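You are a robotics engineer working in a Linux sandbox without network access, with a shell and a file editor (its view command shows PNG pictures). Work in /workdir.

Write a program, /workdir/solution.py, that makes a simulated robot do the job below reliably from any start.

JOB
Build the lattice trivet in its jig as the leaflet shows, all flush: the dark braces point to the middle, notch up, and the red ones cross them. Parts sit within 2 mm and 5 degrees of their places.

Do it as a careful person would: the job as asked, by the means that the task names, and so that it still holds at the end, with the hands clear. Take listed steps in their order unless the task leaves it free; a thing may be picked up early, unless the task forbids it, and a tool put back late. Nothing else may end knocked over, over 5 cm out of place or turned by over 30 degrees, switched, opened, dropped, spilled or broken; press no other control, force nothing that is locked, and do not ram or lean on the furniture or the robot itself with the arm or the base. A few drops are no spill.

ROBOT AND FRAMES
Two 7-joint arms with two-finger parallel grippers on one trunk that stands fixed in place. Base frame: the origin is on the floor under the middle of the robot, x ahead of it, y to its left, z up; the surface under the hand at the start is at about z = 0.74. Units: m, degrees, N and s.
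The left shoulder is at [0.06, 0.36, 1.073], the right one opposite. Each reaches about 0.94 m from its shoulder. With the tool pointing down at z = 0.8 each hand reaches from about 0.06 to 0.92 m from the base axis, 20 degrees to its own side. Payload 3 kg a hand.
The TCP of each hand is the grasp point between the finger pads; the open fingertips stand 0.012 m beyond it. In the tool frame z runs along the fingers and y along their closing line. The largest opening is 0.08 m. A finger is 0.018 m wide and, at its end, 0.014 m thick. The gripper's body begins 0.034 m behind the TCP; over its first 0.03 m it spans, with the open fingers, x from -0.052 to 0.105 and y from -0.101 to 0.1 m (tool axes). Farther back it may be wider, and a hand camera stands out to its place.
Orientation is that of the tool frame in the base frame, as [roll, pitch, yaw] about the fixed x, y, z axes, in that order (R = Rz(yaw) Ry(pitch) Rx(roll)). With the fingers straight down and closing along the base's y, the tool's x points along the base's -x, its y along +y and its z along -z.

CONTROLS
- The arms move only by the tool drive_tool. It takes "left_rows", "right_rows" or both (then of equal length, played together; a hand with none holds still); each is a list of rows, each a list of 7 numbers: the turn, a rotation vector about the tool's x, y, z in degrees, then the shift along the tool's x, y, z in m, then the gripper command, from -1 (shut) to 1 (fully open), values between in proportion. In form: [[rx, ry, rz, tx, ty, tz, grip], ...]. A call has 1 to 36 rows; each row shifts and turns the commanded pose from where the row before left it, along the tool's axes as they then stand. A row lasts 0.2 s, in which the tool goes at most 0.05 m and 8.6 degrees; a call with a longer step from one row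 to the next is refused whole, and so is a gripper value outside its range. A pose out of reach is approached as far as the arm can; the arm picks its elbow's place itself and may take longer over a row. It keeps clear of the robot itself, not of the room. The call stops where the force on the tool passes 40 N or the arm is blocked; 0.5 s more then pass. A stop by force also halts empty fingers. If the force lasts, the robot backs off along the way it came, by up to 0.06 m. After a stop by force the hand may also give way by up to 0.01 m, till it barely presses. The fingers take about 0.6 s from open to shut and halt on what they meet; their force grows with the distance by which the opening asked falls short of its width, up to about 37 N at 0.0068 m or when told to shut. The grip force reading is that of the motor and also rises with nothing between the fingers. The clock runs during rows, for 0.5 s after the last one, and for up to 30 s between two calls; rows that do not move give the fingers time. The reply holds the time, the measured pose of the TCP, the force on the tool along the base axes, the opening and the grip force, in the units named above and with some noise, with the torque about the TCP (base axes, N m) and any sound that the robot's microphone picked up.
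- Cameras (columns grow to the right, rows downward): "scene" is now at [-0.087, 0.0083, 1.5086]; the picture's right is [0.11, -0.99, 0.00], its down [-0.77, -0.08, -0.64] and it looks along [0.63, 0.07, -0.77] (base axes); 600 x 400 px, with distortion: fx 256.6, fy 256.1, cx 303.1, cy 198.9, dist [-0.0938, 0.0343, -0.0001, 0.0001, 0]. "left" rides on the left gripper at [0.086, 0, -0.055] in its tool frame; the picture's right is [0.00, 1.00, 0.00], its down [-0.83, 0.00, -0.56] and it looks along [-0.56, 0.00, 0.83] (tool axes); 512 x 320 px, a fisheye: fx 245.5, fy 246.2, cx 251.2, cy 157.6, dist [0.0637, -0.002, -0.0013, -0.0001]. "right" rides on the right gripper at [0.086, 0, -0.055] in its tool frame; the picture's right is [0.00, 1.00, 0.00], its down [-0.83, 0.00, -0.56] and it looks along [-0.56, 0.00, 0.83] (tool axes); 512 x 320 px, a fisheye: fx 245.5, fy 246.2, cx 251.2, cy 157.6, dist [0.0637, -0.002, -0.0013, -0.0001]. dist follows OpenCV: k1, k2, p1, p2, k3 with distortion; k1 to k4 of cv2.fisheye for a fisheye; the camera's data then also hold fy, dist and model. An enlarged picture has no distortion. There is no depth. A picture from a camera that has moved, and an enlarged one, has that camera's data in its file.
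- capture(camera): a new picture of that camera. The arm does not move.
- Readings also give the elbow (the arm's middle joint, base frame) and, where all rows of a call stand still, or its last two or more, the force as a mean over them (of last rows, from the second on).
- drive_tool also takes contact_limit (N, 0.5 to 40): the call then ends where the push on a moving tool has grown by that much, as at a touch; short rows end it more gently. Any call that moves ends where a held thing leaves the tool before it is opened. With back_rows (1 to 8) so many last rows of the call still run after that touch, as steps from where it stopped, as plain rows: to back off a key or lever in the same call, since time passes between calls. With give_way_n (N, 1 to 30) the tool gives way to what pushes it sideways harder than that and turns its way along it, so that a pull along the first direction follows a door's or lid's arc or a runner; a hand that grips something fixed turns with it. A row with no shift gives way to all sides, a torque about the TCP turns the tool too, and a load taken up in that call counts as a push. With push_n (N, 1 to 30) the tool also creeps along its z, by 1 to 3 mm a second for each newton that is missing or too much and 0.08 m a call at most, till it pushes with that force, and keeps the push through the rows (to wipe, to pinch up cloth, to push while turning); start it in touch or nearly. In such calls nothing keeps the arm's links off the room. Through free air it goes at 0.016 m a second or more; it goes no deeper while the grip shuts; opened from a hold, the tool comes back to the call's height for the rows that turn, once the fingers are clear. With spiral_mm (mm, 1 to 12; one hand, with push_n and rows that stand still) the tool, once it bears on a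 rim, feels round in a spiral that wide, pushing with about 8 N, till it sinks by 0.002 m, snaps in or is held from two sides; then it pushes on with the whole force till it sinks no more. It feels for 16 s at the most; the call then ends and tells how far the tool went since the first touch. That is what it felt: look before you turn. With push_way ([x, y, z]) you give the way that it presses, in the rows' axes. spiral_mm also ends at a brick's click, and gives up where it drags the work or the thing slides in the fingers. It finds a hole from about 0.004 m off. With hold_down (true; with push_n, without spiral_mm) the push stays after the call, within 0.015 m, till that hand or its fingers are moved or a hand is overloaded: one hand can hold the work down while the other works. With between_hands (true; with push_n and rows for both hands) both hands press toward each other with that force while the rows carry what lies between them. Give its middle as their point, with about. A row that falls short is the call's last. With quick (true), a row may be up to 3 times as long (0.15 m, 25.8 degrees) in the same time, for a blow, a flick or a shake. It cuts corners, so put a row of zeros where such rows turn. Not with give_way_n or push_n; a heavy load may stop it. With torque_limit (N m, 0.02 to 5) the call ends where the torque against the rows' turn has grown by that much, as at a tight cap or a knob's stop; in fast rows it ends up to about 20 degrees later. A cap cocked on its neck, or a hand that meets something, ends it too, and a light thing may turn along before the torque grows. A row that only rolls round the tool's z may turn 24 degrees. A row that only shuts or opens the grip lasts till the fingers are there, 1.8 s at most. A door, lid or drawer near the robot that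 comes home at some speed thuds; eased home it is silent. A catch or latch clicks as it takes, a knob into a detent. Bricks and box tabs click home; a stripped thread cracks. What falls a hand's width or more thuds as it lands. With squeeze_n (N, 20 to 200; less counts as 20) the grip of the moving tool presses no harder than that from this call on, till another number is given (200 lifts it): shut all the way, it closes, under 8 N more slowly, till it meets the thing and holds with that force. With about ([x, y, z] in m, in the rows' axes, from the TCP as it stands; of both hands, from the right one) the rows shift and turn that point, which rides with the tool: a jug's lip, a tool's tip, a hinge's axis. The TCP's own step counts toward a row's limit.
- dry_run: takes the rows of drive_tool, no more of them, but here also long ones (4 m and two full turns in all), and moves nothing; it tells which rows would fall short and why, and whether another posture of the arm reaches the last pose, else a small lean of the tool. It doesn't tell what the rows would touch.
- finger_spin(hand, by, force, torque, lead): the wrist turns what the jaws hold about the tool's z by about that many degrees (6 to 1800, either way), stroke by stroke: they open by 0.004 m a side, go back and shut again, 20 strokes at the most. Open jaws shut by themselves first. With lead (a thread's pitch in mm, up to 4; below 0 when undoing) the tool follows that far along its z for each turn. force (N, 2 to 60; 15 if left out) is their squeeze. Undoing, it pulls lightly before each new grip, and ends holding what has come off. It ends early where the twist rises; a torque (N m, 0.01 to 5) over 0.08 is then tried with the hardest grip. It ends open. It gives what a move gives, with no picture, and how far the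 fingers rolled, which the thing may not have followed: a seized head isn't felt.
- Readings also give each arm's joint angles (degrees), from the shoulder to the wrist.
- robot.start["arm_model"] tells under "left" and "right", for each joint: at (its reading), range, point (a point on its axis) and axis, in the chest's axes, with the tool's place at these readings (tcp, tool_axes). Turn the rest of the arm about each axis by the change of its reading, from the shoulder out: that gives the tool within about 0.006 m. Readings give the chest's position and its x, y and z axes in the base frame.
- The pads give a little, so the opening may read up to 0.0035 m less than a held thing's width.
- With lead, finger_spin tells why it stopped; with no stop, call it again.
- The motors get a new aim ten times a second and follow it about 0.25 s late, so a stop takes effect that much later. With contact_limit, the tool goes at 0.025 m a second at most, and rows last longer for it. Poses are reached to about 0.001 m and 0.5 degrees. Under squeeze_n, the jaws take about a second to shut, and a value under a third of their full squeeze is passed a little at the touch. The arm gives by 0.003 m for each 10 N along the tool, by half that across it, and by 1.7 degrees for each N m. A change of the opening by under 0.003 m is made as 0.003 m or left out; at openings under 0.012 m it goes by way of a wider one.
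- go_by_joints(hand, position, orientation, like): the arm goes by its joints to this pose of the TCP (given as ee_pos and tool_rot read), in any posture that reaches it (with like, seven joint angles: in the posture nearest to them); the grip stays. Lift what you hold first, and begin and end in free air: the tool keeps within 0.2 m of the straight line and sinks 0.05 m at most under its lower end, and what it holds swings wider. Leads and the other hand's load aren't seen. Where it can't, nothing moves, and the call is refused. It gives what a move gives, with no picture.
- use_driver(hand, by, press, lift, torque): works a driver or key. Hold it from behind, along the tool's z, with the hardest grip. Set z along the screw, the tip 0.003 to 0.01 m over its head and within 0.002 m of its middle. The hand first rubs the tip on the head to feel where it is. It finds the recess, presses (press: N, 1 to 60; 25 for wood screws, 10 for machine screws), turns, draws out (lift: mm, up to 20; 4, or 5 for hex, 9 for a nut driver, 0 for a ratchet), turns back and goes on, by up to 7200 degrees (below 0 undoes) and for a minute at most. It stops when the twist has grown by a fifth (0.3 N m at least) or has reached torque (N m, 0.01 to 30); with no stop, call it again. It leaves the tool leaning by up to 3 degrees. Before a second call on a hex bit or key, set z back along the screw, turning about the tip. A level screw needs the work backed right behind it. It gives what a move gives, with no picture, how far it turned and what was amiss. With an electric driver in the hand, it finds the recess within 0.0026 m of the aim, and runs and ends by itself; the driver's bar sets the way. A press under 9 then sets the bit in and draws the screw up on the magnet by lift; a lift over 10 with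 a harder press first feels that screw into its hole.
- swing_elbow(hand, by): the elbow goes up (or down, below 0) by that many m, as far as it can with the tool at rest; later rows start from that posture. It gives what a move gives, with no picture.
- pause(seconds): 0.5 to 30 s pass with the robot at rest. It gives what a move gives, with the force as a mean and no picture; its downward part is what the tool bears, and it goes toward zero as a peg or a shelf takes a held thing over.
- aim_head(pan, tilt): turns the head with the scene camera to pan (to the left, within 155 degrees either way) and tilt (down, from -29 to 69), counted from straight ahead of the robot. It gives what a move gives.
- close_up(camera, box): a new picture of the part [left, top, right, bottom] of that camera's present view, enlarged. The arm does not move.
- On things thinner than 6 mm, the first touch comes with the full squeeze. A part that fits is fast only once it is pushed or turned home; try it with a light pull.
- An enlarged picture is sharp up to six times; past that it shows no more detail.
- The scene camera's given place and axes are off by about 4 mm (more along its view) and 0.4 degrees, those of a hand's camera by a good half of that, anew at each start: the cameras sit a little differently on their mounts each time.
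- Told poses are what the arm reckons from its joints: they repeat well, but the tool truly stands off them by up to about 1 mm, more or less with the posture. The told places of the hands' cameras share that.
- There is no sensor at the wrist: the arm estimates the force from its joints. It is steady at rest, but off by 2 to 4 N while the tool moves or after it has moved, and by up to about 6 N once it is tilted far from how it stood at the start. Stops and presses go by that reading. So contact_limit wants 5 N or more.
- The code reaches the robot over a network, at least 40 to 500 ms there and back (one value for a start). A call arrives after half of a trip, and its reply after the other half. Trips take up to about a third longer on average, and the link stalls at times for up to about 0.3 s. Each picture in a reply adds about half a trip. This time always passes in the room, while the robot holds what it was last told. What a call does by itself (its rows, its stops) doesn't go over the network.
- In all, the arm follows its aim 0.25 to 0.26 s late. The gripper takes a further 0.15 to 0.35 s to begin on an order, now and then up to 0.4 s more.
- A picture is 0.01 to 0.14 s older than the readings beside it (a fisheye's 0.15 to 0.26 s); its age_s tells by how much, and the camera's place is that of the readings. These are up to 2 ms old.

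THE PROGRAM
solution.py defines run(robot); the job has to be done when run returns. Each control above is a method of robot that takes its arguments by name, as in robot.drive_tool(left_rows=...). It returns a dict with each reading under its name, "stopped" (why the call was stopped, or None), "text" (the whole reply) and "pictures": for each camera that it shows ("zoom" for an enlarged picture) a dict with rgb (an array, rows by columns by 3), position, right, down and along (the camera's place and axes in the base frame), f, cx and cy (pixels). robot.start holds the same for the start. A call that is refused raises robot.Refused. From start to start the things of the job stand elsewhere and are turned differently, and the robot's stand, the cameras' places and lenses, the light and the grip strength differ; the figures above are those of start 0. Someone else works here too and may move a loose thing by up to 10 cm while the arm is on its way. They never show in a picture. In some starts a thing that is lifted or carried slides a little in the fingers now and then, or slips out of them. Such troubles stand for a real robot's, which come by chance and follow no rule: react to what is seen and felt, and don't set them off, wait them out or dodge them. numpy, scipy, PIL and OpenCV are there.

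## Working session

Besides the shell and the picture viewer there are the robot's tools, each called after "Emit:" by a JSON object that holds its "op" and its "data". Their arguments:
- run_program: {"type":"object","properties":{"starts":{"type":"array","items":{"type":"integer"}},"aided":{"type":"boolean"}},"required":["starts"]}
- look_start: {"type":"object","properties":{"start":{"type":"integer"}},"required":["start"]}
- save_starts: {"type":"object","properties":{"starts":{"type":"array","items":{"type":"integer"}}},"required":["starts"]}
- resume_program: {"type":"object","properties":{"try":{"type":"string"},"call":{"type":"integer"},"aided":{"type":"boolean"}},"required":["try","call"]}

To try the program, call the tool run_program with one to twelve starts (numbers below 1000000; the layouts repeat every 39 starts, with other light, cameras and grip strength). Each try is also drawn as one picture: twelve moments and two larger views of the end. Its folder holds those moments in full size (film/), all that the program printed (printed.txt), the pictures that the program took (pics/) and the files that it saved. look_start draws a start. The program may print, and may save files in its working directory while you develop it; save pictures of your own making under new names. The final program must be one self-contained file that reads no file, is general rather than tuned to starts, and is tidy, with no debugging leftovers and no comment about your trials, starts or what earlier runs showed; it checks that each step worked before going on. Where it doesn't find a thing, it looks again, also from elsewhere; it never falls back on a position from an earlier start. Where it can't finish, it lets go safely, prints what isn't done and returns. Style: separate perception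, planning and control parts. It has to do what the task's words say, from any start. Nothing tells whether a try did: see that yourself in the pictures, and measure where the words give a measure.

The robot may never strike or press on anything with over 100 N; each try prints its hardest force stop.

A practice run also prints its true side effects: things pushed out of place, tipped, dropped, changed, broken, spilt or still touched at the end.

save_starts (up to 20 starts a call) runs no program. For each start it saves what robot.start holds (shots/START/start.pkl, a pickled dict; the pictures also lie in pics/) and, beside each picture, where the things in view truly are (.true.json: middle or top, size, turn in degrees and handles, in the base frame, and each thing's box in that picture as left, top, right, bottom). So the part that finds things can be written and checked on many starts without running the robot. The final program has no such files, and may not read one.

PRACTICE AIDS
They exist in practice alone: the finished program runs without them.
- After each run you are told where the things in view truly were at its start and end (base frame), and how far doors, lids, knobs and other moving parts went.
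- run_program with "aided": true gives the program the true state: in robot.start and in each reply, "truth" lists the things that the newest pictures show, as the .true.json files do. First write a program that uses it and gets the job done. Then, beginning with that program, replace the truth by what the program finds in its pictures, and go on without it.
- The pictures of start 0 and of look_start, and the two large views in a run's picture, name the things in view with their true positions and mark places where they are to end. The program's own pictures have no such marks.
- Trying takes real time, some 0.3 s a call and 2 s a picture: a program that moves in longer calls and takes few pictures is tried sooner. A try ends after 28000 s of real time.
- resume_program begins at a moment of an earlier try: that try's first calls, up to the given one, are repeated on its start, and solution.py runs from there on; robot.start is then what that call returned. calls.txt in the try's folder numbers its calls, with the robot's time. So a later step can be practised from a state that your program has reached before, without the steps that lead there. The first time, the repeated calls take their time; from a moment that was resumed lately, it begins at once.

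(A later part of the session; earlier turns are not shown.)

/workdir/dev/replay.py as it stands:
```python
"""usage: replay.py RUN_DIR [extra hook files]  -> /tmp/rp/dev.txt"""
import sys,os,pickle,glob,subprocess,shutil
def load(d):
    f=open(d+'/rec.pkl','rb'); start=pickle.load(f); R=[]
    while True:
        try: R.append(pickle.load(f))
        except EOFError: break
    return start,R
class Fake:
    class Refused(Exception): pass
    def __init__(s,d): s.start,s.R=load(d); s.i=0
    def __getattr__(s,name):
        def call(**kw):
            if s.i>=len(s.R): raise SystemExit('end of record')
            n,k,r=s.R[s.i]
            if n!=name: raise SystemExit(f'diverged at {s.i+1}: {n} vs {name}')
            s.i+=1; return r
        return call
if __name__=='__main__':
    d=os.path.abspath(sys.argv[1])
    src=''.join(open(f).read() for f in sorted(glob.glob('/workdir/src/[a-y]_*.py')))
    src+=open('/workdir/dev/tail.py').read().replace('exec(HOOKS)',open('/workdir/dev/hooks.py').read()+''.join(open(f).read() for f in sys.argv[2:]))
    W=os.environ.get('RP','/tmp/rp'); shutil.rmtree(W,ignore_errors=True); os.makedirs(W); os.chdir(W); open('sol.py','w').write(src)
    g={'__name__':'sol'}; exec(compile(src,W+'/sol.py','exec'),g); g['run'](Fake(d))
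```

```bash
cd /workdir && python3 - <<'E'
import sys,glob; sys.path.insert(0,'dev')
from replay import load
for d in ['runs/028_start165','runs/028_start166']:
    s,R=load(d)
    for i,(n,k,r) in enumerate(R):
        if '40' in str(r.get('stopped')) or ' 40 N' in r['text'] or 'force on' in str(r.get('stopped')):
            print(d,i+1,n,{a:b for a,b in k.items() if 'rows' not in a},r['stopped'])
            L=open(d+'/dev.txt').read().split('\n')
            j=[m for m,l in enumerate(L) if f'#{i+1} ' in l][0]
            print('\n'.join(l[:200] for l in L[j-5:j+3]))
    import collections,re
    print(collections.Counter(re.sub(r'[-\d.]+','#',str(r.get('stopped'))) for n,k,r in R))
E
```

```text
runs/028_start165 21 drive_tool {'contact_limit': 7} stopped in row 16 (right hand): the force on the tool changed by as much as was asked; the commanded pose now lies on the row's line, as far along as the tool got
      #16 close_up 
      #17 t=32.7 r n=9 [550.  -13.6 829.3] [179.9, -0.2, -139.9] F [1.5, 0.5, 1.8] w 0.08 
      #18 close_up 
      #19 t=35.9 r n=1 [549.9 -13.6 829.4] [179.9, -0.2, -139.9] F [1.7, 0.5, 1.8] w 0.0145 
      #20 t=37.4 r n=3 [549.8 -13.7 783.8] [179.9, -0.2, -139.9] F [1.1, -0.6, 0.0] w 0.0145 
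      #21 t=41.5 r n=27 [550.1 -12.9 764.1] [179.9, -0.2, -139.9] F [-0.2, -0.8, 2.0] w 0.0145 stopped in row 16 (right hand): the force on the tool changed by as much as was asked; the
      #22 t=43.0 r n=3 [549.4 -13.9 813.9] [179.9, -0.2, -139.9] F [0.7, 0.8, -0.5] w 0.0145 
CAL right mount [ 1.57 -1.04 -0.89  0.01 -0.03 -0.1 ] jig [624.63  35.21 751.9    0.     0.     0.13] [0.94 0.94 0.95]
runs/028_start165 33 drive_tool {'contact_limit': 7} stopped in row 15 (left hand): the force on the tool passed its limit at 40 N (the readings are from after the stop); the commanded pose is now the measured one
      #28 close_up 
      #29 t=69.0 l n=9 [550.2  86.8 829.1] [-180.0, -0.2, 140.1] F [1.5, 0.7, 0.4] w 0.08 
      #30 close_up 
      #31 t=72.0 l n=1 [550.1  86.8 829.2] [-180.0, -0.2, 140.1] F [1.4, 0.6, 0.5] w 0.0148 
      #32 t=73.5 l n=3 [550.   86.9 784.4] [-180.0, -0.2, 140.1] F [-0.3, 0.6, 0.4] w 0.0148 
      #33 t=77.3 l n=27 [550.6  86.5 764.2] [-180.0, -0.2, 140.1] F [1.7, 0.2, 1.1] w 0.0148 stopped in row 15 (left hand): the force on the tool passed its limit at 40 N (the reading
      #34 t=78.8 l n=3 [550.4  86.  813.5] [-180.0, -0.2, 140.1] F [0.7, 0.7, 0.9] w 0.0148 
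CAL left mount [ 0.47 -0.63 -0.63  0.19 -0.06 -0.05] jig [624.75  34.73 752.     0.     0.    -0.2 ] [0.94 0.95 0.95]
runs/028_start165 34 drive_tool {} None
      #29 t=69.0 l n=9 [550.2  86.8 829.1] [-180.0, -0.2, 140.1] F [1.5, 0.7, 0.4] w 0.08 
      #30 close_up 
      #31 t=72.0 l n=1 [550.1  86.8 829.2] [-180.0, -0.2, 140.1] F [1.4, 0.6, 0.5] w 0.0148 
      #32 t=73.5 l n=3 [550.   86.9 784.4] [-180.0, -0.2, 140.1] F [-0.3, 0.6, 0.4] w 0.0148 
      #33 t=77.3 l n=27 [550.6  86.5 764.2] [-180.0, -0.2, 140.1] F [1.7, 0.2, 1.1] w 0.0148 stopped in row 15 (left hand): the force on the tool passed its limit at 40 N (the reading
      #34 t=78.8 l n=3 [550.4  86.  813.5] [-180.0, -0.2, 140.1] F [0.7, 0.7, 0.9] w 0.0148 
CAL left mount [ 0.47 -0.63 -0.63  0.19 -0.06 -0.05] jig [624.75  34.73 752.     0.     0.    -0.2 ] [0.94 0.95 0.95]
SURVEY head leaflet [152.1  109.34  -1.56] jig 0.96 missing [0, 0, 0] r180[628,389]11 r180[589,463]29 r180[529,396]-15 r180[681,465]-18 b180[613,339]-6 b180[624,285]-3 b180[613,217]4 b0[376,-250]-43 b
runs/028_start165 35 drive_tool {} None
      #33 t=77.3 l n=27 [550.6  86.5 764.2] [-180.0, -0.2, 140.1] F [1.7, 0.2, 1.1] w 0.0148 stopped in row 15 (left hand): the force on the tool passed its limit at 40 N (the reading
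      #34 t=78.8 l n=3 [550.4  86.  813.5] [-180.0, -0.2, 140.1] F [0.7, 0.7, 0.9] w 0.0148 
CAL left mount [ 0.47 -0.63 -0.63  0.19 -0.06 -0.05] jig [624.75  34.73 752.     0.     0.    -0.2 ] [0.94 0.95 0.95]
SURVEY head leaflet [152.1  109.34  -1.56] jig 0.96 missing [0, 0, 0] r180[628,389]11 r180[589,463]29 r180[529,396]-15 r180[681,465]-18 b180[613,339]-6 b180[624,285]-3 b180[613,217]4 b0[376,-250]-43 b
PLAN lower bar 1 l 2.75 b0[376,-250]-43 pick [180, 0, -43] put [717.53  34.92] [174, 0, 90] 24
      #35 t=101.7 l n=36 [ 422.9 -292.5  808.9] [179.9, 0.5, -42.3] F [0.4, 1.5, 0.6] w 0.0238 
      #36 close_up 
  SETTLE [ 0.77  1.44  0.25  0.    0.   -0.25] 0 0.91
runs/028_start165 37 drive_tool {} None
SURVEY head leaflet [152.1  109.34  -1.56] jig 0.96 missing [0, 0, 0] r180[628,389]11 r180[589,463]29 r180[529,396]-15 r180[681,465]-18 b180[613,339]-6 b180[624,285]-3 b180[613,217]4 b0[376,-250]-43 b
PLAN lower bar 1 l 2.75 b0[376,-250]-43 pick [180, 0, -43] put [717.53  34.92] [174, 0, 90] 24
      #35 t=101.7 l n=36 [ 422.9 -292.5  808.9] [179.9, 0.5, -42.3] F [0.4, 1.5, 0.6] w 0.0238 
      #36 close_up 
  SETTLE [ 0.77  1.44  0.25  0.    0.   -0.25] 0 0.91
      #37 t=104.0 l n=2 [ 424.8 -291.9  790.4] [179.9, 0.5, -42.3] F [0.8, -0.9, 2.3] w 0.0238 
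      #38 t=105.1 l n=1 [ 422.6 -292.1  790.5] [179.9, 0.5, -42.3] F [0.9, -0.4, 1.6] w 0.0238 
      #39 t=106.6 l n=3 [ 422.4 -292.2  780.7] [179.9, 0.5, -42.3] F [0.9, 0.7, 2.2] w 0.0238 
runs/028_start165 38 drive_tool {} None
PLAN lower bar 1 l 2.75 b0[376,-250]-43 pick [180, 0, -43] put [717.53  34.92] [174, 0, 90] 24
      #35 t=101.7 l n=36 [ 422.9 -292.5  808.9] [179.9, 0.5, -42.3] F [0.4, 1.5, 0.6] w 0.0238 
      #36 close_up 
  SETTLE [ 0.77  1.44  0.25  0.    0.   -0.25] 0 0.91
      #37 t=104.0 l n=2 [ 424.8 -291.9  790.4] [179.9, 0.5, -42.3] F [0.8, -0.9, 2.3] w 0.0238 
      #38 t=105.1 l n=1 [ 422.6 -292.1  790.5] [179.9, 0.5, -42.3] F [0.9, -0.4, 1.6] w 0.0238 
      #39 t=106.6 l n=3 [ 422.4 -292.2  780.7] [179.9, 0.5, -42.3] F [0.9, 0.7, 2.2] w 0.0238 
      #40 t=108.9 l n=7 [ 422.1 -291.8  761.5] [179.9, 0.5, -42.3] F [0.0, 0.9, -0.5] w 0.0238 
runs/028_start165 39 drive_tool {} None
      #35 t=101.7 l n=36 [ 422.9 -292.5  808.9] [179.9, 0.5, -42.3] F [0.4, 1.5, 0.6] w 0.0238 
      #36 close_up 
  SETTLE [ 0.77  1.44  0.25  0.    0.   -0.25] 0 0.91
      #37 t=104.0 l n=2 [ 424.8 -291.9  790.4] [179.9, 0.5, -42.3] F [0.8, -0.9, 2.3] w 0.0238 
      #38 t=105.1 l n=1 [ 422.6 -292.1  790.5] [179.9, 0.5, -42.3] F [0.9, -0.4, 1.6] w 0.0238 
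      #39 t=106.6 l n=3 [ 422.4 -292.2  780.7] [179.9, 0.5, -42.3] F [0.9, 0.7, 2.2] w 0.0238 
      #40 t=108.9 l n=7 [ 422.1 -291.8  761.5] [179.9, 0.5, -42.3] F [0.0, 0.9, -0.5] w 0.0238 
      #41 t=110.4 l n=1 [ 422.2 -291.8  761.7] [179.9, 0.5, -42.3] F [0.0, 1.0, -0.6] w 0.0072 
runs/028_start165 40 drive_tool {'contact_limit': 7} None
      #36 close_up 
  SETTLE [ 0.77  1.44  0.25  0.    0.   -0.25] 0 0.91
      #37 t=104.0 l n=2 [ 424.8 -291.9  790.4] [179.9, 0.5, -42.3] F [0.8, -0.9, 2.3] w 0.0238 
      #38 t=105.1 l n=1 [ 422.6 -292.1  790.5] [179.9, 0.5, -42.3] F [0.9, -0.4, 1.6] w 0.0238 
      #39 t=106.6 l n=3 [ 422.4 -292.2  780.7] [179.9, 0.5, -42.3] F [0.9, 0.7, 2.2] w 0.0238 
      #40 t=108.9 l n=7 [ 422.1 -291.8  761.5] [179.9, 0.5, -42.3] F [0.0, 0.9, -0.5] w 0.0238 
      #41 t=110.4 l n=1 [ 422.2 -291.8  761.7] [179.9, 0.5, -42.3] F [0.0, 1.0, -0.6] w 0.0072 
      #42 t=111.9 l n=3 [ 422.3 -292.1  813.7] [179.9, 0.2, -42.4] F [1.1, -0.1, 1.9] w 0.0072 
runs/028_start165 41 drive_tool {} None
  SETTLE [ 0.77  1.44  0.25  0.    0.   -0.25] 0 0.91
      #37 t=104.0 l n=2 [ 424.8 -291.9  790.4] [179.9, 0.5, -42.3] F [0.8, -0.9, 2.3] w 0.0238 
      #38 t=105.1 l n=1 [ 422.6 -292.1  790.5] [179.9, 0.5, -42.3] F [0.9, -0.4, 1.6] w 0.0238 
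      #39 t=106.6 l n=3 [ 422.4 -292.2  780.7] [179.9, 0.5, -42.3] F [0.9, 0.7, 2.2] w 0.0238 
      #40 t=108.9 l n=7 [ 422.1 -291.8  761.5] [179.9, 0.5, -42.3] F [0.0, 0.9, -0.5] w 0.0238 
      #41 t=110.4 l n=1 [ 422.2 -291.8  761.7] [179.9, 0.5, -42.3] F [0.0, 1.0, -0.6] w 0.0072 
      #42 t=111.9 l n=3 [ 422.3 -292.1  813.7] [179.9, 0.2, -42.4] F [1.1, -0.1, 1.9] w 0.0072 
      #43 t=118.4 l n=28 [714.1  97.1 813.3] [174.2, 0.2, 90.1] F [1.5, -1.5, 1.0] w 0.0072 
runs/028_start165 42 drive_tool {} None
      #37 t=104.0 l n=2 [ 424.8 -291.9  790.4] [179.9, 0.5, -42.3] F [0.8, -0.9, 2.3] w 0.0238 
      #38 t=105.1 l n=1 [ 422.6 -292.1  790.5] [179.9, 0.5, -42.3] F [0.9, -0.4, 1.6] w 0.0238 
      #39 t=106.6 l n=3 [ 422.4 -292.2  780.7] [179.9, 0.5, -42.3] F [0.9, 0.7, 2.2] w 0.0238 
      #40 t=108.9 l n=7 [ 422.1 -291.8  761.5] [179.9, 0.5, -42.3] F [0.0, 0.9, -0.5] w 0.0238 
      #41 t=110.4 l n=1 [ 422.2 -291.8  761.7] [179.9, 0.5, -42.3] F [0.0, 1.0, -0.6] w 0.0072 
      #42 t=111.9 l n=3 [ 422.3 -292.1  813.7] [179.9, 0.2, -42.4] F [1.1, -0.1, 1.9] w 0.0072 
      #43 t=118.4 l n=28 [714.1  97.1 813.3] [174.2, 0.2, 90.1] F [1.5, -1.5, 1.0] w 0.0072 
      #44 t=119.6 l n=1 [716.5  96.8 812.1] [174.2, 0.2, 90.1] F [1.5, -0.9, 0.8] w 0.0072 
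runs/028_start165 43 drive_tool {} None
      #38 t=105.1 l n=1 [ 422.6 -292.1  790.5] [179.9, 0.5, -42.3] F [0.9, -0.4, 1.6] w 0.0238 
      #39 t=106.6 l n=3 [ 422.4 -292.2  780.7] [179.9, 0.5, -42.3] F [0.9, 0.7, 2.2] w 0.0238 
      #40 t=108.9 l n=7 [ 422.1 -291.8  761.5] [179.9, 0.5, -42.3] F [0.0, 0.9, -0.5] w 0.0238 
      #41 t=110.4 l n=1 [ 422.2 -291.8  761.7] [179.9, 0.5, -42.3] F [0.0, 1.0, -0.6] w 0.0072 
      #42 t=111.9 l n=3 [ 422.3 -292.1  813.7] [179.9, 0.2, -42.4] F [1.1, -0.1, 1.9] w 0.0072 
      #43 t=118.4 l n=28 [714.1  97.1 813.3] [174.2, 0.2, 90.1] F [1.5, -1.5, 1.0] w 0.0072 
      #44 t=119.6 l n=1 [716.5  96.8 812.1] [174.2, 0.2, 90.1] F [1.5, -0.9, 0.8] w 0.0072 
      #45 close_up 
runs/028_start165 44 drive_tool {} None
      #39 t=106.6 l n=3 [ 422.4 -292.2  780.7] [179.9, 0.5, -42.3] F [0.9, 0.7, 2.2] w 0.0238 
      #40 t=108.9 l n=7 [ 422.1 -291.8  761.5] [179.9, 0.5, -42.3] F [0.0, 0.9, -0.5] w 0.0238 
      #41 t=110.4 l n=1 [ 422.2 -291.8  761.7] [179.9, 0.5, -42.3] F [0.0, 1.0, -0.6] w 0.0072 
      #42 t=111.9 l n=3 [ 422.3 -292.1  813.7] [179.9, 0.2, -42.4] F [1.1, -0.1, 1.9] w 0.0072 
      #43 t=118.4 l n=28 [714.1  97.1 813.3] [174.2, 0.2, 90.1] F [1.5, -1.5, 1.0] w 0.0072 
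      #44 t=119.6 l n=1 [716.5  96.8 812.1] [174.2, 0.2, 90.1] F [1.5, -0.9, 0.8] w 0.0072 
      #45 close_up 
  SIGHT h [ 0.15 -0.2   0.76  0.08  0.49  0.22] arm [ 0.12  0.81 -0.21 -0.13] part-goal [ 0.21 -4.96 38.44  0.21 -0.28  0.06] sup 0.88 0.85 lat [0. 0. 0.]
runs/028_start165 46 drive_tool {} None
      #43 t=118.4 l n=28 [714.1  97.1 813.3] [174.2, 0.2, 90.1] F [1.5, -1.5, 1.0] w 0.0072 
      #44 t=119.6 l n=1 [716.5  96.8 812.1] [174.2, 0.2, 90.1] F [1.5, -0.9, 0.8] w 0.0072 
      #45 close_up 
  SIGHT h [ 0.15 -0.2   0.76  0.08  0.49  0.22] arm [ 0.12  0.81 -0.21 -0.13] part-goal [ 0.21 -4.96 38.44  0.21 -0.28  0.06] sup 0.88 0.85 lat [0. 0. 0.]
  HEIGHTS [38.23 39.27] 39.0
      #46 t=122.1 l n=2 [715.7  95.3 812.7] [174.1, 1.9, 90.1] F [0.9, -0.6, 0.6] w 0.0072 
      #47 t=125.0 l n=10 [715.4  95.8 784.3] [174.1, 1.9, 90.1] F [1.3, 1.9, -0.4] w 0.0072 
      #48 close_up 
runs/028_start165 47 drive_tool {'contact_limit': 7} None
      #44 t=119.6 l n=1 [716.5  96.8 812.1] [174.2, 0.2, 90.1] F [1.5, -0.9, 0.8] w 0.0072 
      #45 close_up 
  SIGHT h [ 0.15 -0.2   0.76  0.08  0.49  0.22] arm [ 0.12  0.81 -0.21 -0.13] part-goal [ 0.21 -4.96 38.44  0.21 -0.28  0.06] sup 0.88 0.85 lat [0. 0. 0.]
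  HEIGHTS [38.23 39.27] 39.0
      #46 t=122.1 l n=2 [715.7  95.3 812.7] [174.1, 1.9, 90.1] F [0.9, -0.6, 0.6] w 0.0072 
      #47 t=125.0 l n=10 [715.4  95.8 784.3] [174.1, 1.9, 90.1] F [1.3, 1.9, -0.4] w 0.0072 
      #48 close_up 
  SIGHT h [ 0.61 -0.24  0.48 -0.46  0.59  0.21] arm [-0.02  0.47 -0.19 -0.11] part-goal [-0.79 -0.89 12.78 -0.38  1.23  0.24] sup 0.83 0.85 lat [0. 0. 0.]
runs/028_start165 49 drive_tool {} None
      #46 t=122.1 l n=2 [715.7  95.3 812.7] [174.1, 1.9, 90.1] F [0.9, -0.6, 0.6] w 0.0072 
      #47 t=125.0 l n=10 [715.4  95.8 784.3] [174.1, 1.9, 90.1] F [1.3, 1.9, -0.4] w 0.0072 
      #48 close_up 
  SIGHT h [ 0.61 -0.24  0.48 -0.46  0.59  0.21] arm [-0.02  0.47 -0.19 -0.11] part-goal [-0.79 -0.89 12.78 -0.38  1.23  0.24] sup 0.83 0.85 lat [0. 0. 0.]
  HEIGHTS [15.25 10.36] 11.5
      #49 t=127.7 l n=3 [715.7  95.4 784.3] [174.1, 2.1, 89.8] F [0.3, 0.6, -0.2] w 0.0072 
  LINED 0 [-0.04 -0.19 -0.05 -0.37  0.14  0.05]
      #50 t=129.0 l n=2 [716.1  95.5 777.8] [174.1, 2.1, 89.8] F [1.1, 0.7, 0.0] w 0.0072 
runs/028_start165 50 drive_tool {'contact_limit': 7} None
      #48 close_up 
  SIGHT h [ 0.61 -0.24  0.48 -0.46  0.59  0.21] arm [-0.02  0.47 -0.19 -0.11] part-goal [-0.79 -0.89 12.78 -0.38  1.23  0.24] sup 0.83 0.85 lat [0. 0. 0.]
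  HEIGHTS [15.25 10.36] 11.5
      #49 t=127.7 l n=3 [715.7  95.4 784.3] [174.1, 2.1, 89.8] F [0.3, 0.6, -0.2] w 0.0072 
  LINED 0 [-0.04 -0.19 -0.05 -0.37  0.14  0.05]
      #50 t=129.0 l n=2 [716.1  95.5 777.8] [174.1, 2.1, 89.8] F [1.1, 0.7, 0.0] w 0.0072 
      #51 t=130.7 l n=4 [716.   97.5 775.8] [174.1, 0.9, 89.8] F [-0.1, -1.5, 1.5] w 0.0072 
      #52 t=132.0 l n=2 [716.2  97.4 773.5] [174.0, 0.9, 89.8] F [-1.4, -1.3, 7.7] w 0.0072 
runs/028_start165 51 drive_tool {'contact_limit': 15} None
  SIGHT h [ 0.61 -0.24  0.48 -0.46  0.59  0.21] arm [-0.02  0.47 -0.19 -0.11] part-goal [-0.79 -0.89 12.78 -0.38  1.23  0.24] sup 0.83 0.85 lat [0. 0. 0.]
  HEIGHTS [15.25 10.36] 11.5
      #49 t=127.7 l n=3 [715.7  95.4 784.3] [174.1, 2.1, 89.8] F [0.3, 0.6, -0.2] w 0.0072 
  LINED 0 [-0.04 -0.19 -0.05 -0.37  0.14  0.05]
      #50 t=129.0 l n=2 [716.1  95.5 777.8] [174.1, 2.1, 89.8] F [1.1, 0.7, 0.0] w 0.0072 
      #51 t=130.7 l n=4 [716.   97.5 775.8] [174.1, 0.9, 89.8] F [-0.1, -1.5, 1.5] w 0.0072 
      #52 t=132.0 l n=2 [716.2  97.4 773.5] [174.0, 0.9, 89.8] F [-1.4, -1.3, 7.7] w 0.0072 
      #53 close_up 
runs/028_start165 52 drive_tool {'contact_limit': 7} None
  HEIGHTS [15.25 10.36] 11.5
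      #49 t=127.7 l n=3 [715.7  95.4 784.3] [174.1, 2.1, 89.8] F [0.3, 0.6, -0.2] w 0.0072 
  LINED 0 [-0.04 -0.19 -0.05 -0.37  0.14  0.05]
      #50 t=129.0 l n=2 [716.1  95.5 777.8] [174.1, 2.1, 89.8] F [1.1, 0.7, 0.0] w 0.0072 
      #51 t=130.7 l n=4 [716.   97.5 775.8] [174.1, 0.9, 89.8] F [-0.1, -1.5, 1.5] w 0.0072 
      #52 t=132.0 l n=2 [716.2  97.4 773.5] [174.0, 0.9, 89.8] F [-1.4, -1.3, 7.7] w 0.0072 
      #53 close_up 
  SIGHT h [ 0.71 -0.24  0.32 -0.7   1.01  0.1 ] arm [ 0.04  0.43 -0.42 -0.12] part-goal [ 1.23 -0.29  1.06 -0.7   0.03 -0.04] sup 0.78 0.86 lat [0. 0. 0.]
runs/028_start165 54 drive_tool {} None
      #52 t=132.0 l n=2 [716.2  97.4 773.5] [174.0, 0.9, 89.8] F [-1.4, -1.3, 7.7] w 0.0072 
      #53 close_up 
  SIGHT h [ 0.71 -0.24  0.32 -0.7   1.01  0.1 ] arm [ 0.04  0.43 -0.42 -0.12] part-goal [ 1.23 -0.29  1.06 -0.7   0.03 -0.04] sup 0.78 0.86 lat [0. 0. 0.]
  HEIGHTS [1.13 1.03] 1.0
  RELEASE
      #54 t=135.1 l n=1 [716.3  97.4 773.6] [174.1, 0.9, 89.8] F [0.0, 0.3, 0.6] w 0.0142 
      #55 t=136.6 l n=3 [715.9  98.2 803.1] [174.1, 0.9, 89.8] F [1.2, 1.6, 0.6] w 0.0142 
      #56 t=140.7 l n=16 [718.5 -27.  802. ] [-179.8, 0.0, 45.2] F [1.6, -0.7, 2.1] w 0.0 
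runs/028_start165 55 drive_tool {} None
      #53 close_up 
  SIGHT h [ 0.71 -0.24  0.32 -0.7   1.01  0.1 ] arm [ 0.04  0.43 -0.42 -0.12] part-goal [ 1.23 -0.29  1.06 -0.7   0.03 -0.04] sup 0.78 0.86 lat [0. 0. 0.]
  HEIGHTS [1.13 1.03] 1.0
  RELEASE
      #54 t=135.1 l n=1 [716.3  97.4 773.6] [174.1, 0.9, 89.8] F [0.0, 0.3, 0.6] w 0.0142 
      #55 t=136.6 l n=3 [715.9  98.2 803.1] [174.1, 0.9, 89.8] F [1.2, 1.6, 0.6] w 0.0142 
      #56 t=140.7 l n=16 [718.5 -27.  802. ] [-179.8, 0.0, 45.2] F [1.6, -0.7, 2.1] w 0.0 
      #57 t=144.1 l n=11 [718.8 -27.2 781. ] [-179.9, -0.1, 45.2] F [1.5, 0.6, 2.8] w 0.0 stopped in row 11 (left hand): the force on the tool changed by as much as was asked; the 
< truncated lines 181-7775 >
... [-179.7, 0.1, 119.6] F [1.2, 0.3, 1.3] w 0.0228 
      #549 close_up 
  SETTLE [-0.25  0.24 -0.71  0.    0.    0.11] 180 0.97
runs/028_start166 550 drive_tool {} None
      #547 t=1120.0 l n=3 [625.3 406.9 800.7] [-179.9, -0.3, 120.1] F [1.4, -0.4, 1.1] w 0.0186 
PLAN red brace 4 l 2.65 r180[641,380]-60 pick [180, 0, 120] put [562.79 -26.98] [180, 0, 135] 23
      #548 t=1121.8 l n=3 [640.  380.9 809.7] [-179.7, 0.1, 119.6] F [1.2, 0.3, 1.3] w 0.0228 
      #549 close_up 
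  SETTLE [-0.25  0.24 -0.71  0.    0.    0.11] 180 0.97
      #550 t=1123.3 l n=2 [640.3 381.1 789.6] [-179.7, 0.1, 119.6] F [0.1, 0.1, 0.8] w 0.0228 
      #551 t=1124.7 l n=3 [640.3 380.8 780.5] [-179.7, 0.1, 119.6] F [1.0, 0.7, -0.5] w 0.0228 
      #552 t=1126.8 l n=7 [640.4 381.4 759.3] [-179.7, 0.1, 119.6] F [1.7, -0.4, 1.4] w 0.0228 
runs/028_start166 551 drive_tool {} None
PLAN red brace 4 l 2.65 r180[641,380]-60 pick [180, 0, 120] put [562.79 -26.98] [180, 0, 135] 23
      #548 t=1121.8 l n=3 [640.  380.9 809.7] [-179.7, 0.1, 119.6] F [1.2, 0.3, 1.3] w 0.0228 
      #549 close_up 
  SETTLE [-0.25  0.24 -0.71  0.    0.    0.11] 180 0.97
      #550 t=1123.3 l n=2 [640.3 381.1 789.6] [-179.7, 0.1, 119.6] F [0.1, 0.1, 0.8] w 0.0228 
      #551 t=1124.7 l n=3 [640.3 380.8 780.5] [-179.7, 0.1, 119.6] F [1.0, 0.7, -0.5] w 0.0228 
      #552 t=1126.8 l n=7 [640.4 381.4 759.3] [-179.7, 0.1, 119.6] F [1.7, -0.4, 1.4] w 0.0228 
      #553 t=1128.1 l n=1 [640.4 381.4 759.4] [-179.7, 0.1, 119.6] F [1.8, -0.3, 1.3] w 0.0065 
runs/028_start166 552 drive_tool {'contact_limit': 7} None
      #548 t=1121.8 l n=3 [640.  380.9 809.7] [-179.7, 0.1, 119.6] F [1.2, 0.3, 1.3] w 0.0228 
      #549 close_up 
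  SETTLE [-0.25  0.24 -0.71  0.    0.    0.11] 180 0.97
      #550 t=1123.3 l n=2 [640.3 381.1 789.6] [-179.7, 0.1, 119.6] F [0.1, 0.1, 0.8] w 0.0228 
      #551 t=1124.7 l n=3 [640.3 380.8 780.5] [-179.7, 0.1, 119.6] F [1.0, 0.7, -0.5] w 0.0228 
      #552 t=1126.8 l n=7 [640.4 381.4 759.3] [-179.7, 0.1, 119.6] F [1.7, -0.4, 1.4] w 0.0228 
      #553 t=1128.1 l n=1 [640.4 381.4 759.4] [-179.7, 0.1, 119.6] F [1.8, -0.3, 1.3] w 0.0065 
      #554 t=1129.3 l n=3 [640.4 381.7 811.2] [-179.6, 0.1, 119.6] F [1.4, -0.8, 0.4] w 0.0065 
runs/028_start166 553 drive_tool {} None
      #549 close_up 
  SETTLE [-0.25  0.24 -0.71  0.    0.    0.11] 180 0.97
      #550 t=1123.3 l n=2 [640.3 381.1 789.6] [-179.7, 0.1, 119.6] F [0.1, 0.1, 0.8] w 0.0228 
      #551 t=1124.7 l n=3 [640.3 380.8 780.5] [-179.7, 0.1, 119.6] F [1.0, 0.7, -0.5] w 0.0228 
      #552 t=1126.8 l n=7 [640.4 381.4 759.3] [-179.7, 0.1, 119.6] F [1.7, -0.4, 1.4] w 0.0228 
      #553 t=1128.1 l n=1 [640.4 381.4 759.4] [-179.7, 0.1, 119.6] F [1.8, -0.3, 1.3] w 0.0065 
      #554 t=1129.3 l n=3 [640.4 381.7 811.2] [-179.6, 0.1, 119.6] F [1.4, -0.8, 0.4] w 0.0065 
      #555 t=1133.2 l n=16 [560.9 -25.2 812.7] [-179.6, 0.2, 134.6] F [0.1, 0.1, 1.1] w 0.0065 
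runs/028_start166 554 drive_tool {} None
  SETTLE [-0.25  0.24 -0.71  0.    0.    0.11] 180 0.97
      #550 t=1123.3 l n=2 [640.3 381.1 789.6] [-179.7, 0.1, 119.6] F [0.1, 0.1, 0.8] w 0.0228 
      #551 t=1124.7 l n=3 [640.3 380.8 780.5] [-179.7, 0.1, 119.6] F [1.0, 0.7, -0.5] w 0.0228 
      #552 t=1126.8 l n=7 [640.4 381.4 759.3] [-179.7, 0.1, 119.6] F [1.7, -0.4, 1.4] w 0.0228 
      #553 t=1128.1 l n=1 [640.4 381.4 759.4] [-179.7, 0.1, 119.6] F [1.8, -0.3, 1.3] w 0.0065 
      #554 t=1129.3 l n=3 [640.4 381.7 811.2] [-179.6, 0.1, 119.6] F [1.4, -0.8, 0.4] w 0.0065 
      #555 t=1133.2 l n=16 [560.9 -25.2 812.7] [-179.6, 0.2, 134.6] F [0.1, 0.1, 1.1] w 0.0065 
      #556 close_up 
runs/028_start166 555 drive_tool {} None
      #550 t=1123.3 l n=2 [640.3 381.1 789.6] [-179.7, 0.1, 119.6] F [0.1, 0.1, 0.8] w 0.0228 
      #551 t=1124.7 l n=3 [640.3 380.8 780.5] [-179.7, 0.1, 119.6] F [1.0, 0.7, -0.5] w 0.0228 
      #552 t=1126.8 l n=7 [640.4 381.4 759.3] [-179.7, 0.1, 119.6] F [1.7, -0.4, 1.4] w 0.0228 
      #553 t=1128.1 l n=1 [640.4 381.4 759.4] [-179.7, 0.1, 119.6] F [1.8, -0.3, 1.3] w 0.0065 
      #554 t=1129.3 l n=3 [640.4 381.7 811.2] [-179.6, 0.1, 119.6] F [1.4, -0.8, 0.4] w 0.0065 
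      #555 t=1133.2 l n=16 [560.9 -25.2 812.7] [-179.6, 0.2, 134.6] F [0.1, 0.1, 1.1] w 0.0065 
      #556 close_up 
  SIGHT h [-1.24  0.15 -0.39 -0.1   0.04  0.11] arm [-0.32  0.38 -0.75 -0.2 ] part-goal [ -1.02  -0.38 -41.14  -0.37   0.12   0.25] sup 0.92 0.97 lat [0.54 0.01 0.02]
runs/028_start166 557 drive_tool {} None
      #554 t=1129.3 l n=3 [640.4 381.7 811.2] [-179.6, 0.1, 119.6] F [1.4, -0.8, 0.4] w 0.0065 
      #555 t=1133.2 l n=16 [560.9 -25.2 812.7] [-179.6, 0.2, 134.6] F [0.1, 0.1, 1.1] w 0.0065 
      #556 close_up 
  SIGHT h [-1.24  0.15 -0.39 -0.1   0.04  0.11] arm [-0.32  0.38 -0.75 -0.2 ] part-goal [ -1.02  -0.38 -41.14  -0.37   0.12   0.25] sup 0.92 0.97 lat [0.54 0.01 0.02]
  HEIGHTS [41.07 41.21] 41.1
      #557 t=1136.2 l n=3 [560.8 -25.4 812.9] [180.0, -4.0, 134.6] F [-0.4, 0.9, 0.0] w 0.0065 
      #558 t=1138.1 l n=6 [560.7 -25.7 795.4] [180.0, -3.9, 134.6] F [0.3, 0.3, 0.9] w 0.0065 
      #559 close_up 
runs/028_start166 558 drive_tool {'contact_limit': 7} None
      #555 t=1133.2 l n=16 [560.9 -25.2 812.7] [-179.6, 0.2, 134.6] F [0.1, 0.1, 1.1] w 0.0065 
      #556 close_up 
  SIGHT h [-1.24  0.15 -0.39 -0.1   0.04  0.11] arm [-0.32  0.38 -0.75 -0.2 ] part-goal [ -1.02  -0.38 -41.14  -0.37   0.12   0.25] sup 0.92 0.97 lat [0.54 0.01 0.02]
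  HEIGHTS [41.07 41.21] 41.1
      #557 t=1136.2 l n=3 [560.8 -25.4 812.9] [180.0, -4.0, 134.6] F [-0.4, 0.9, 0.0] w 0.0065 
      #558 t=1138.1 l n=6 [560.7 -25.7 795.4] [180.0, -3.9, 134.6] F [0.3, 0.3, 0.9] w 0.0065 
      #559 close_up 
  SIGHT h [-1.18  0.15 -0.43 -0.06  0.    0.2 ] arm [-0.44  0.16 -0.88 -0.15] part-goal [ -1.52   0.27 -23.93   0.01  -3.94   0.4 ] sup 0.95 0.97 lat [0.47 0.01 0.02]
runs/028_start166 560 drive_tool {} None
      #557 t=1136.2 l n=3 [560.8 -25.4 812.9] [180.0, -4.0, 134.6] F [-0.4, 0.9, 0.0] w 0.0065 
      #558 t=1138.1 l n=6 [560.7 -25.7 795.4] [180.0, -3.9, 134.6] F [0.3, 0.3, 0.9] w 0.0065 
      #559 close_up 
  SIGHT h [-1.18  0.15 -0.43 -0.06  0.    0.2 ] arm [-0.44  0.16 -0.88 -0.15] part-goal [ -1.52   0.27 -23.93   0.01  -3.94   0.4 ] sup 0.95 0.97 lat [0.47 0.01 0.02]
  HEIGHTS [26.4  21.45] 24.0
      #560 t=1141.1 l n=3 [562.2 -25.9 794.1] [180.0, -3.9, 135.2] F [1.9, 0.8, 1.0] w 0.0065 
      #561 t=1142.3 l n=3 [561.9 -26.  794. ] [180.0, -3.9, 135.2] F [0.5, -0.3, 0.7] w 0.0065 
  LINED 0 [ 0.01  0.04  0.09  0.01 -0.06 -0.18]
runs/028_start166 561 drive_tool {} None
      #558 t=1138.1 l n=6 [560.7 -25.7 795.4] [180.0, -3.9, 134.6] F [0.3, 0.3, 0.9] w 0.0065 
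      #559 close_up 
  SIGHT h [-1.18  0.15 -0.43 -0.06  0.    0.2 ] arm [-0.44  0.16 -0.88 -0.15] part-goal [ -1.52   0.27 -23.93   0.01  -3.94   0.4 ] sup 0.95 0.97 lat [0.47 0.01 0.02]
  HEIGHTS [26.4  21.45] 24.0
      #560 t=1141.1 l n=3 [562.2 -25.9 794.1] [180.0, -3.9, 135.2] F [1.9, 0.8, 1.0] w 0.0065 
      #561 t=1142.3 l n=3 [561.9 -26.  794. ] [180.0, -3.9, 135.2] F [0.5, -0.3, 0.7] w 0.0065 
  LINED 0 [ 0.01  0.04  0.09  0.01 -0.06 -0.18]
      #562 t=1143.4 l n=2 [562.2 -26.  789. ] [180.0, -3.9, 135.2] F [0.3, 0.0, 0.4] w 0.0065 
runs/028_start166 562 drive_tool {'contact_limit': 7} None
  SIGHT h [-1.18  0.15 -0.43 -0.06  0.    0.2 ] arm [-0.44  0.16 -0.88 -0.15] part-goal [ -1.52   0.27 -23.93   0.01  -3.94   0.4 ] sup 0.95 0.97 lat [0.47 0.01 0.02]
  HEIGHTS [26.4  21.45] 24.0
      #560 t=1141.1 l n=3 [562.2 -25.9 794.1] [180.0, -3.9, 135.2] F [1.9, 0.8, 1.0] w 0.0065 
      #561 t=1142.3 l n=3 [561.9 -26.  794. ] [180.0, -3.9, 135.2] F [0.5, -0.3, 0.7] w 0.0065 
  LINED 0 [ 0.01  0.04  0.09  0.01 -0.06 -0.18]
      #562 t=1143.4 l n=2 [562.2 -26.  789. ] [180.0, -3.9, 135.2] F [0.3, 0.0, 0.4] w 0.0065 
      #563 t=1145.1 l n=5 [561.9 -25.9 784.2] [-179.8, 0.0, 135.2] F [0.3, 1.5, 1.3] w 0.0065 
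      #564 close_up 
runs/028_start166 563 drive_tool {'contact_limit': 15} None
  HEIGHTS [26.4  21.45] 24.0
      #560 t=1141.1 l n=3 [562.2 -25.9 794.1] [180.0, -3.9, 135.2] F [1.9, 0.8, 1.0] w 0.0065 
      #561 t=1142.3 l n=3 [561.9 -26.  794. ] [180.0, -3.9, 135.2] F [0.5, -0.3, 0.7] w 0.0065 
  LINED 0 [ 0.01  0.04  0.09  0.01 -0.06 -0.18]
      #562 t=1143.4 l n=2 [562.2 -26.  789. ] [180.0, -3.9, 135.2] F [0.3, 0.0, 0.4] w 0.0065 
      #563 t=1145.1 l n=5 [561.9 -25.9 784.2] [-179.8, 0.0, 135.2] F [0.3, 1.5, 1.3] w 0.0065 
      #564 close_up 
  SIGHT h [-1.4   0.18 -0.26  0.23 -0.06  0.2 ] arm [-0.39  0.3  -0.57 -0.17] part-goal [  0.4   -0.53 -12.32  -0.46   0.06  -0.23] sup 0.86 0.96 lat [0.52 0.03 0.04]
runs/028_start166 565 drive_tool {} None
      #563 t=1145.1 l n=5 [561.9 -25.9 784.2] [-179.8, 0.0, 135.2] F [0.3, 1.5, 1.3] w 0.0065 
      #564 close_up 
  SIGHT h [-1.4   0.18 -0.26  0.23 -0.06  0.2 ] arm [-0.39  0.3  -0.57 -0.17] part-goal [  0.4   -0.53 -12.32  -0.46   0.06  -0.23] sup 0.86 0.96 lat [0.52 0.03 0.04]
  HEIGHTS [12.28 12.36] 12.3
  RELEASE
      #565 t=1148.2 l n=1 [561.8 -26.1 784.3] [-179.8, 0.0, 135.2] F [0.2, 1.8, 1.6] w 0.0125 
      #566 t=1149.2 l n=2 [562.2 -26.2 802.5] [-179.8, 0.0, 135.2] F [1.4, -0.1, 1.1] w 0.0125 
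      #567 t=1150.8 l n=2 [562.4 -26.1 804.2] [-179.8, 0.0, 135.2] F [1.0, -0.4, 1.0] w 0.0 
runs/028_start166 566 drive_tool {} None
      #564 close_up 
  SIGHT h [-1.4   0.18 -0.26  0.23 -0.06  0.2 ] arm [-0.39  0.3  -0.57 -0.17] part-goal [  0.4   -0.53 -12.32  -0.46   0.06  -0.23] sup 0.86 0.96 lat [0.52 0.03 0.04]
  HEIGHTS [12.28 12.36] 12.3
  RELEASE
      #565 t=1148.2 l n=1 [561.8 -26.1 784.3] [-179.8, 0.0, 135.2] F [0.2, 1.8, 1.6] w 0.0125 
      #566 t=1149.2 l n=2 [562.2 -26.2 802.5] [-179.8, 0.0, 135.2] F [1.4, -0.1, 1.1] w 0.0125 
      #567 t=1150.8 l n=2 [562.4 -26.1 804.2] [-179.8, 0.0, 135.2] F [1.0, -0.4, 1.0] w 0.0 
      #568 t=1153.7 l n=11 [562.8 -27.1 780.2] [-179.9, 0.1, 135.2] F [-0.2, 1.7, 12.4] w 0.0 
runs/028_start166 567 drive_tool {} None
  SIGHT h [-1.4   0.18 -0.26  0.23 -0.06  0.2 ] arm [-0.39  0.3  -0.57 -0.17] part-goal [  0.4   -0.53 -12.32  -0.46   0.06  -0.23] sup 0.86 0.96 lat [0.52 0.03 0.04]
  HEIGHTS [12.28 12.36] 12.3
  RELEASE
      #565 t=1148.2 l n=1 [561.8 -26.1 784.3] [-179.8, 0.0, 135.2] F [0.2, 1.8, 1.6] w 0.0125 
      #566 t=1149.2 l n=2 [562.2 -26.2 802.5] [-179.8, 0.0, 135.2] F [1.4, -0.1, 1.1] w 0.0125 
      #567 t=1150.8 l n=2 [562.4 -26.1 804.2] [-179.8, 0.0, 135.2] F [1.0, -0.4, 1.0] w 0.0 
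      #568 t=1153.7 l n=11 [562.8 -27.1 780.2] [-179.9, 0.1, 135.2] F [-0.2, 1.7, 12.4] w 0.0 
  PRESSED -1.0 left 0.1
runs/028_start166 568 drive_tool {'contact_limit': 15} None
  HEIGHTS [12.28 12.36] 12.3
  RELEASE
      #565 t=1148.2 l n=1 [561.8 -26.1 784.3] [-179.8, 0.0, 135.2] F [0.2, 1.8, 1.6] w 0.0125 
      #566 t=1149.2 l n=2 [562.2 -26.2 802.5] [-179.8, 0.0, 135.2] F [1.4, -0.1, 1.1] w 0.0125 
      #567 t=1150.8 l n=2 [562.4 -26.1 804.2] [-179.8, 0.0, 135.2] F [1.0, -0.4, 1.0] w 0.0 
      #568 t=1153.7 l n=11 [562.8 -27.1 780.2] [-179.9, 0.1, 135.2] F [-0.2, 1.7, 12.4] w 0.0 
  PRESSED -1.0 left 0.1
      #569 t=1154.7 l n=2 [562.3 -26.6 802.5] [-179.8, 0.0, 135.2] F [0.1, -0.6, 0.8] w 0.0 
runs/028_start166 569 drive_tool {} None
      #565 t=1148.2 l n=1 [561.8 -26.1 784.3] [-179.8, 0.0, 135.2] F [0.2, 1.8, 1.6] w 0.0125 
      #566 t=1149.2 l n=2 [562.2 -26.2 802.5] [-179.8, 0.0, 135.2] F [1.4, -0.1, 1.1] w 0.0125 
      #567 t=1150.8 l n=2 [562.4 -26.1 804.2] [-179.8, 0.0, 135.2] F [1.0, -0.4, 1.0] w 0.0 
      #568 t=1153.7 l n=11 [562.8 -27.1 780.2] [-179.9, 0.1, 135.2] F [-0.2, 1.7, 12.4] w 0.0 
  PRESSED -1.0 left 0.1
      #569 t=1154.7 l n=2 [562.3 -26.6 802.5] [-179.8, 0.0, 135.2] F [0.1, -0.6, 0.8] w 0.0 
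      #570 t=1155.8 l n=2 [562.3 -26.5 802.6] [-179.8, 0.0, 135.2] F [0.0, -0.7, 0.8] w 0.0 
      #571 t=1163.7 l n=36 [352.2 860.6 930. ] [-179.9, -0.3, -120.5] F [0.1, -0.9, 1.1] w 0.0 
runs/028_start166 570 drive_tool {} None
      #566 t=1149.2 l n=2 [562.2 -26.2 802.5] [-179.8, 0.0, 135.2] F [1.4, -0.1, 1.1] w 0.0125 
      #567 t=1150.8 l n=2 [562.4 -26.1 804.2] [-179.8, 0.0, 135.2] F [1.0, -0.4, 1.0] w 0.0 
      #568 t=1153.7 l n=11 [562.8 -27.1 780.2] [-179.9, 0.1, 135.2] F [-0.2, 1.7, 12.4] w 0.0 
  PRESSED -1.0 left 0.1
      #569 t=1154.7 l n=2 [562.3 -26.6 802.5] [-179.8, 0.0, 135.2] F [0.1, -0.6, 0.8] w 0.0 
      #570 t=1155.8 l n=2 [562.3 -26.5 802.6] [-179.8, 0.0, 135.2] F [0.0, -0.7, 0.8] w 0.0 
      #571 t=1163.7 l n=36 [352.2 860.6 930. ] [-179.9, -0.3, -120.5] F [0.1, -0.9, 1.1] w 0.0 
      #572 t=1164.7 l n=2 [349.7 860.9 930.2] [-179.9, -0.3, -120.0] F [-0.5, 0.3, 0.8] w 0.0 
runs/028_start166 571 drive_tool {} None
      #567 t=1150.8 l n=2 [562.4 -26.1 804.2] [-179.8, 0.0, 135.2] F [1.0, -0.4, 1.0] w 0.0 
      #568 t=1153.7 l n=11 [562.8 -27.1 780.2] [-179.9, 0.1, 135.2] F [-0.2, 1.7, 12.4] w 0.0 
  PRESSED -1.0 left 0.1
      #569 t=1154.7 l n=2 [562.3 -26.6 802.5] [-179.8, 0.0, 135.2] F [0.1, -0.6, 0.8] w 0.0 
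      #570 t=1155.8 l n=2 [562.3 -26.5 802.6] [-179.8, 0.0, 135.2] F [0.0, -0.7, 0.8] w 0.0 
      #571 t=1163.7 l n=36 [352.2 860.6 930. ] [-179.9, -0.3, -120.5] F [0.1, -0.9, 1.1] w 0.0 
      #572 t=1164.7 l n=2 [349.7 860.9 930.2] [-179.9, -0.3, -120.0] F [-0.5, 0.3, 0.8] w 0.0 
      #573 aim_head 
runs/028_start166 572 drive_tool {} None
      #568 t=1153.7 l n=11 [562.8 -27.1 780.2] [-179.9, 0.1, 135.2] F [-0.2, 1.7, 12.4] w 0.0 
  PRESSED -1.0 left 0.1
      #569 t=1154.7 l n=2 [562.3 -26.6 802.5] [-179.8, 0.0, 135.2] F [0.1, -0.6, 0.8] w 0.0 
      #570 t=1155.8 l n=2 [562.3 -26.5 802.6] [-179.8, 0.0, 135.2] F [0.0, -0.7, 0.8] w 0.0 
      #571 t=1163.7 l n=36 [352.2 860.6 930. ] [-179.9, -0.3, -120.5] F [0.1, -0.9, 1.1] w 0.0 
      #572 t=1164.7 l n=2 [349.7 860.9 930.2] [-179.9, -0.3, -120.0] F [-0.5, 0.3, 0.8] w 0.0 
      #573 aim_head 
      #574 capture 
runs/028_start166 573 aim_head {'pan': 0, 'tilt': 48} None
  PRESSED -1.0 left 0.1
      #569 t=1154.7 l n=2 [562.3 -26.6 802.5] [-179.8, 0.0, 135.2] F [0.1, -0.6, 0.8] w 0.0 
      #570 t=1155.8 l n=2 [562.3 -26.5 802.6] [-179.8, 0.0, 135.2] F [0.0, -0.7, 0.8] w 0.0 
      #571 t=1163.7 l n=36 [352.2 860.6 930. ] [-179.9, -0.3, -120.5] F [0.1, -0.9, 1.1] w 0.0 
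      #572 t=1164.7 l n=2 [349.7 860.9 930.2] [-179.9, -0.3, -120.0] F [-0.5, 0.3, 0.8] w 0.0 
      #573 aim_head 
      #574 capture 
      #575 close_up 
Counter({'None': 550, "stopped in row # (left hand): the force on the tool changed by as much as was asked; the commanded pose now lies on the row's line, as far along as the tool got": 15, "stopped in row # (right hand): the force on the tool changed by as much as was asked; the commanded pose now lies on the row's line, as far along as the tool got": 14, 'stopped in row # (right hand): the force on the tool passed its limit at # N (the readings are from after the stop); the commanded pose is now the measured one': 1, 'stopped in row # (right hand): the held thing left the tool; the commanded pose is now the measured one': 1})
```

```bash
cd /workdir && grep -h "passed its limit" runs/02[0-8]_*/dev.txt | sed 's/.*limit at \([0-9]*\) N.*/\1/' | sort -n | uniq -c | tr '\n' ';'; echo; for f in runs/02[1-8]_*/dev.txt; do grep "passed its limit" $f | sed "s|^ *|${f:5:12} |; s/stopped in row/row/; s/: the force on the tool passed its limit//; s/(the read.*//" | cut -c1-130; done | head -40
```

```text
     19 40;      1 42;      2 57;      1 63;
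021_start52/ #34 t=71.9 l n=27 [564.9  84.9 764.5] [-180.0, -0.2, 139.8] F [1.0, -0.7, 0.9] w 0.0093 row 16 (left hand) at 40 N 
022_start47/ #747 t=1719.0 l n=11 [561.5  73.6 781.4] [-180.0, 0.4, 135.0] F [-0.1, -1.0, 0.6] w 0.0013 row 10 (left hand) at 40 N
022_start51/ #768 t=1624.6 r n=35 [ 786.4 -126.8  795.7] [179.1, -0.6, 105.3] F [-2.3, -1.6, 3.5] w 0.0026 row 7 (right hand) at 4
023_start41/ #510 t=1275.8 r n=20 [521.9  38.4 781. ] [-179.6, -0.1, -90.3] F [0.2, 0.6, 0.8] w 0.0065 row 6 (right hand) at 40 N 
023_start41/ #800 t=2059.0 r n=20 [473.6  51.4 752.2] [-179.9, 0.2, -90.2] F [-0.4, 0.3, -0.1] w 0.0 row 19 (right hand) at 40 N 
023_start41/ #1052 t=2818.8 l n=20 [471.8  52.8 752.3] [-179.8, -0.5, 90.4] F [-2.4, -3.2, -2.4] w 0.01 row 20 (left hand) at 40 N
023_start41/ #1074 t=2883.7 r n=20 [526.3  37.  781.1] [-179.9, -0.2, -89.9] F [0.3, 0.0, 0.7] w 0.0002 row 5 (right hand) at 40 N
023_start42/ #300 t=752.8 l n=23 [508.3 -35.  776.7] [179.5, 2.0, 88.2] F [0.6, -0.5, 2.2] w 0.0098 row 13 (left hand) at 40 N 
023_start42/ #763 t=2069.4 r n=19 [584.6 165.3 770.3] [-179.9, -8.3, -29.5] F [-1.3, -1.6, 0.4] w 0.0101 row 10 (right hand) at 40
023_start42/ #1051 t=2849.9 r n=1 [ 725.  -254.8  761.1] [-170.3, 0.0, -77.4] F [-1.5, -1.1, 0.1] w 0.0066 row 1 (right hand) at 4
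024_start93/ #386 t=967.1 l n=32 [808.9 113.7 830.8] [168.4, 3.9, 105.9] F [9.6, 3.3, 2.7] w 0.0095 row 9 (left hand) at 57 N 
024_start93/ #389 t=971.2 l n=13 [799.7 143.1 848. ] [166.5, 3.0, 100.6] F [6.8, 0.6, 2.0] w 0.0072 row 5 (left hand) at 57 N 
024_start93/ #391 t=974.2 l n=12 [784.6 172.3 858.4] [165.7, 2.5, 95.8] F [1.0, -0.4, 1.5] w 0.0068 row 5 (left hand) at 63 N 
024_start95/ #78 t=184.2 l n=35 [720.9 149.1 781.7] [179.8, 0.0, -119.0] F [0.4, -1.6, 2.2] w 0.0073 row 15 (left hand) at 42 N 
024_start95/ #527 t=1733.1 l n=10 [526.8  85.4 776.6] [151.6, 0.2, 89.8] F [0.4, -2.3, -0.7] w 0.0101 row 4 (left hand) at 40 N 
026_start133 #34 t=68.0 l n=27 [551.7  33.2 764.4] [-179.9, -0.1, 140.3] F [-0.5, -0.2, 0.4] w 0.0154 row 12 (left hand) at 40 N 
027_start131 #569 t=1071.6 r n=35 [687.  -25.1 781.2] [-179.1, 0.5, 120.5] F [-0.5, 0.7, 2.7] w 0.0101 row 13 (right hand) at 40 N
028_start165 #33 t=77.3 l n=27 [550.6  86.5 764.2] [-180.0, -0.2, 140.1] F [1.7, 0.2, 1.1] w 0.0148 row 15 (left hand) at 40 N 
028_start166 #21 t=34.0 r n=27 [554.5 -18.4 764.8] [180.0, -0.1, -140.3] F [0.1, -1.9, -0.4] w 0.0148 row 15 (right hand) at 40 N 
```

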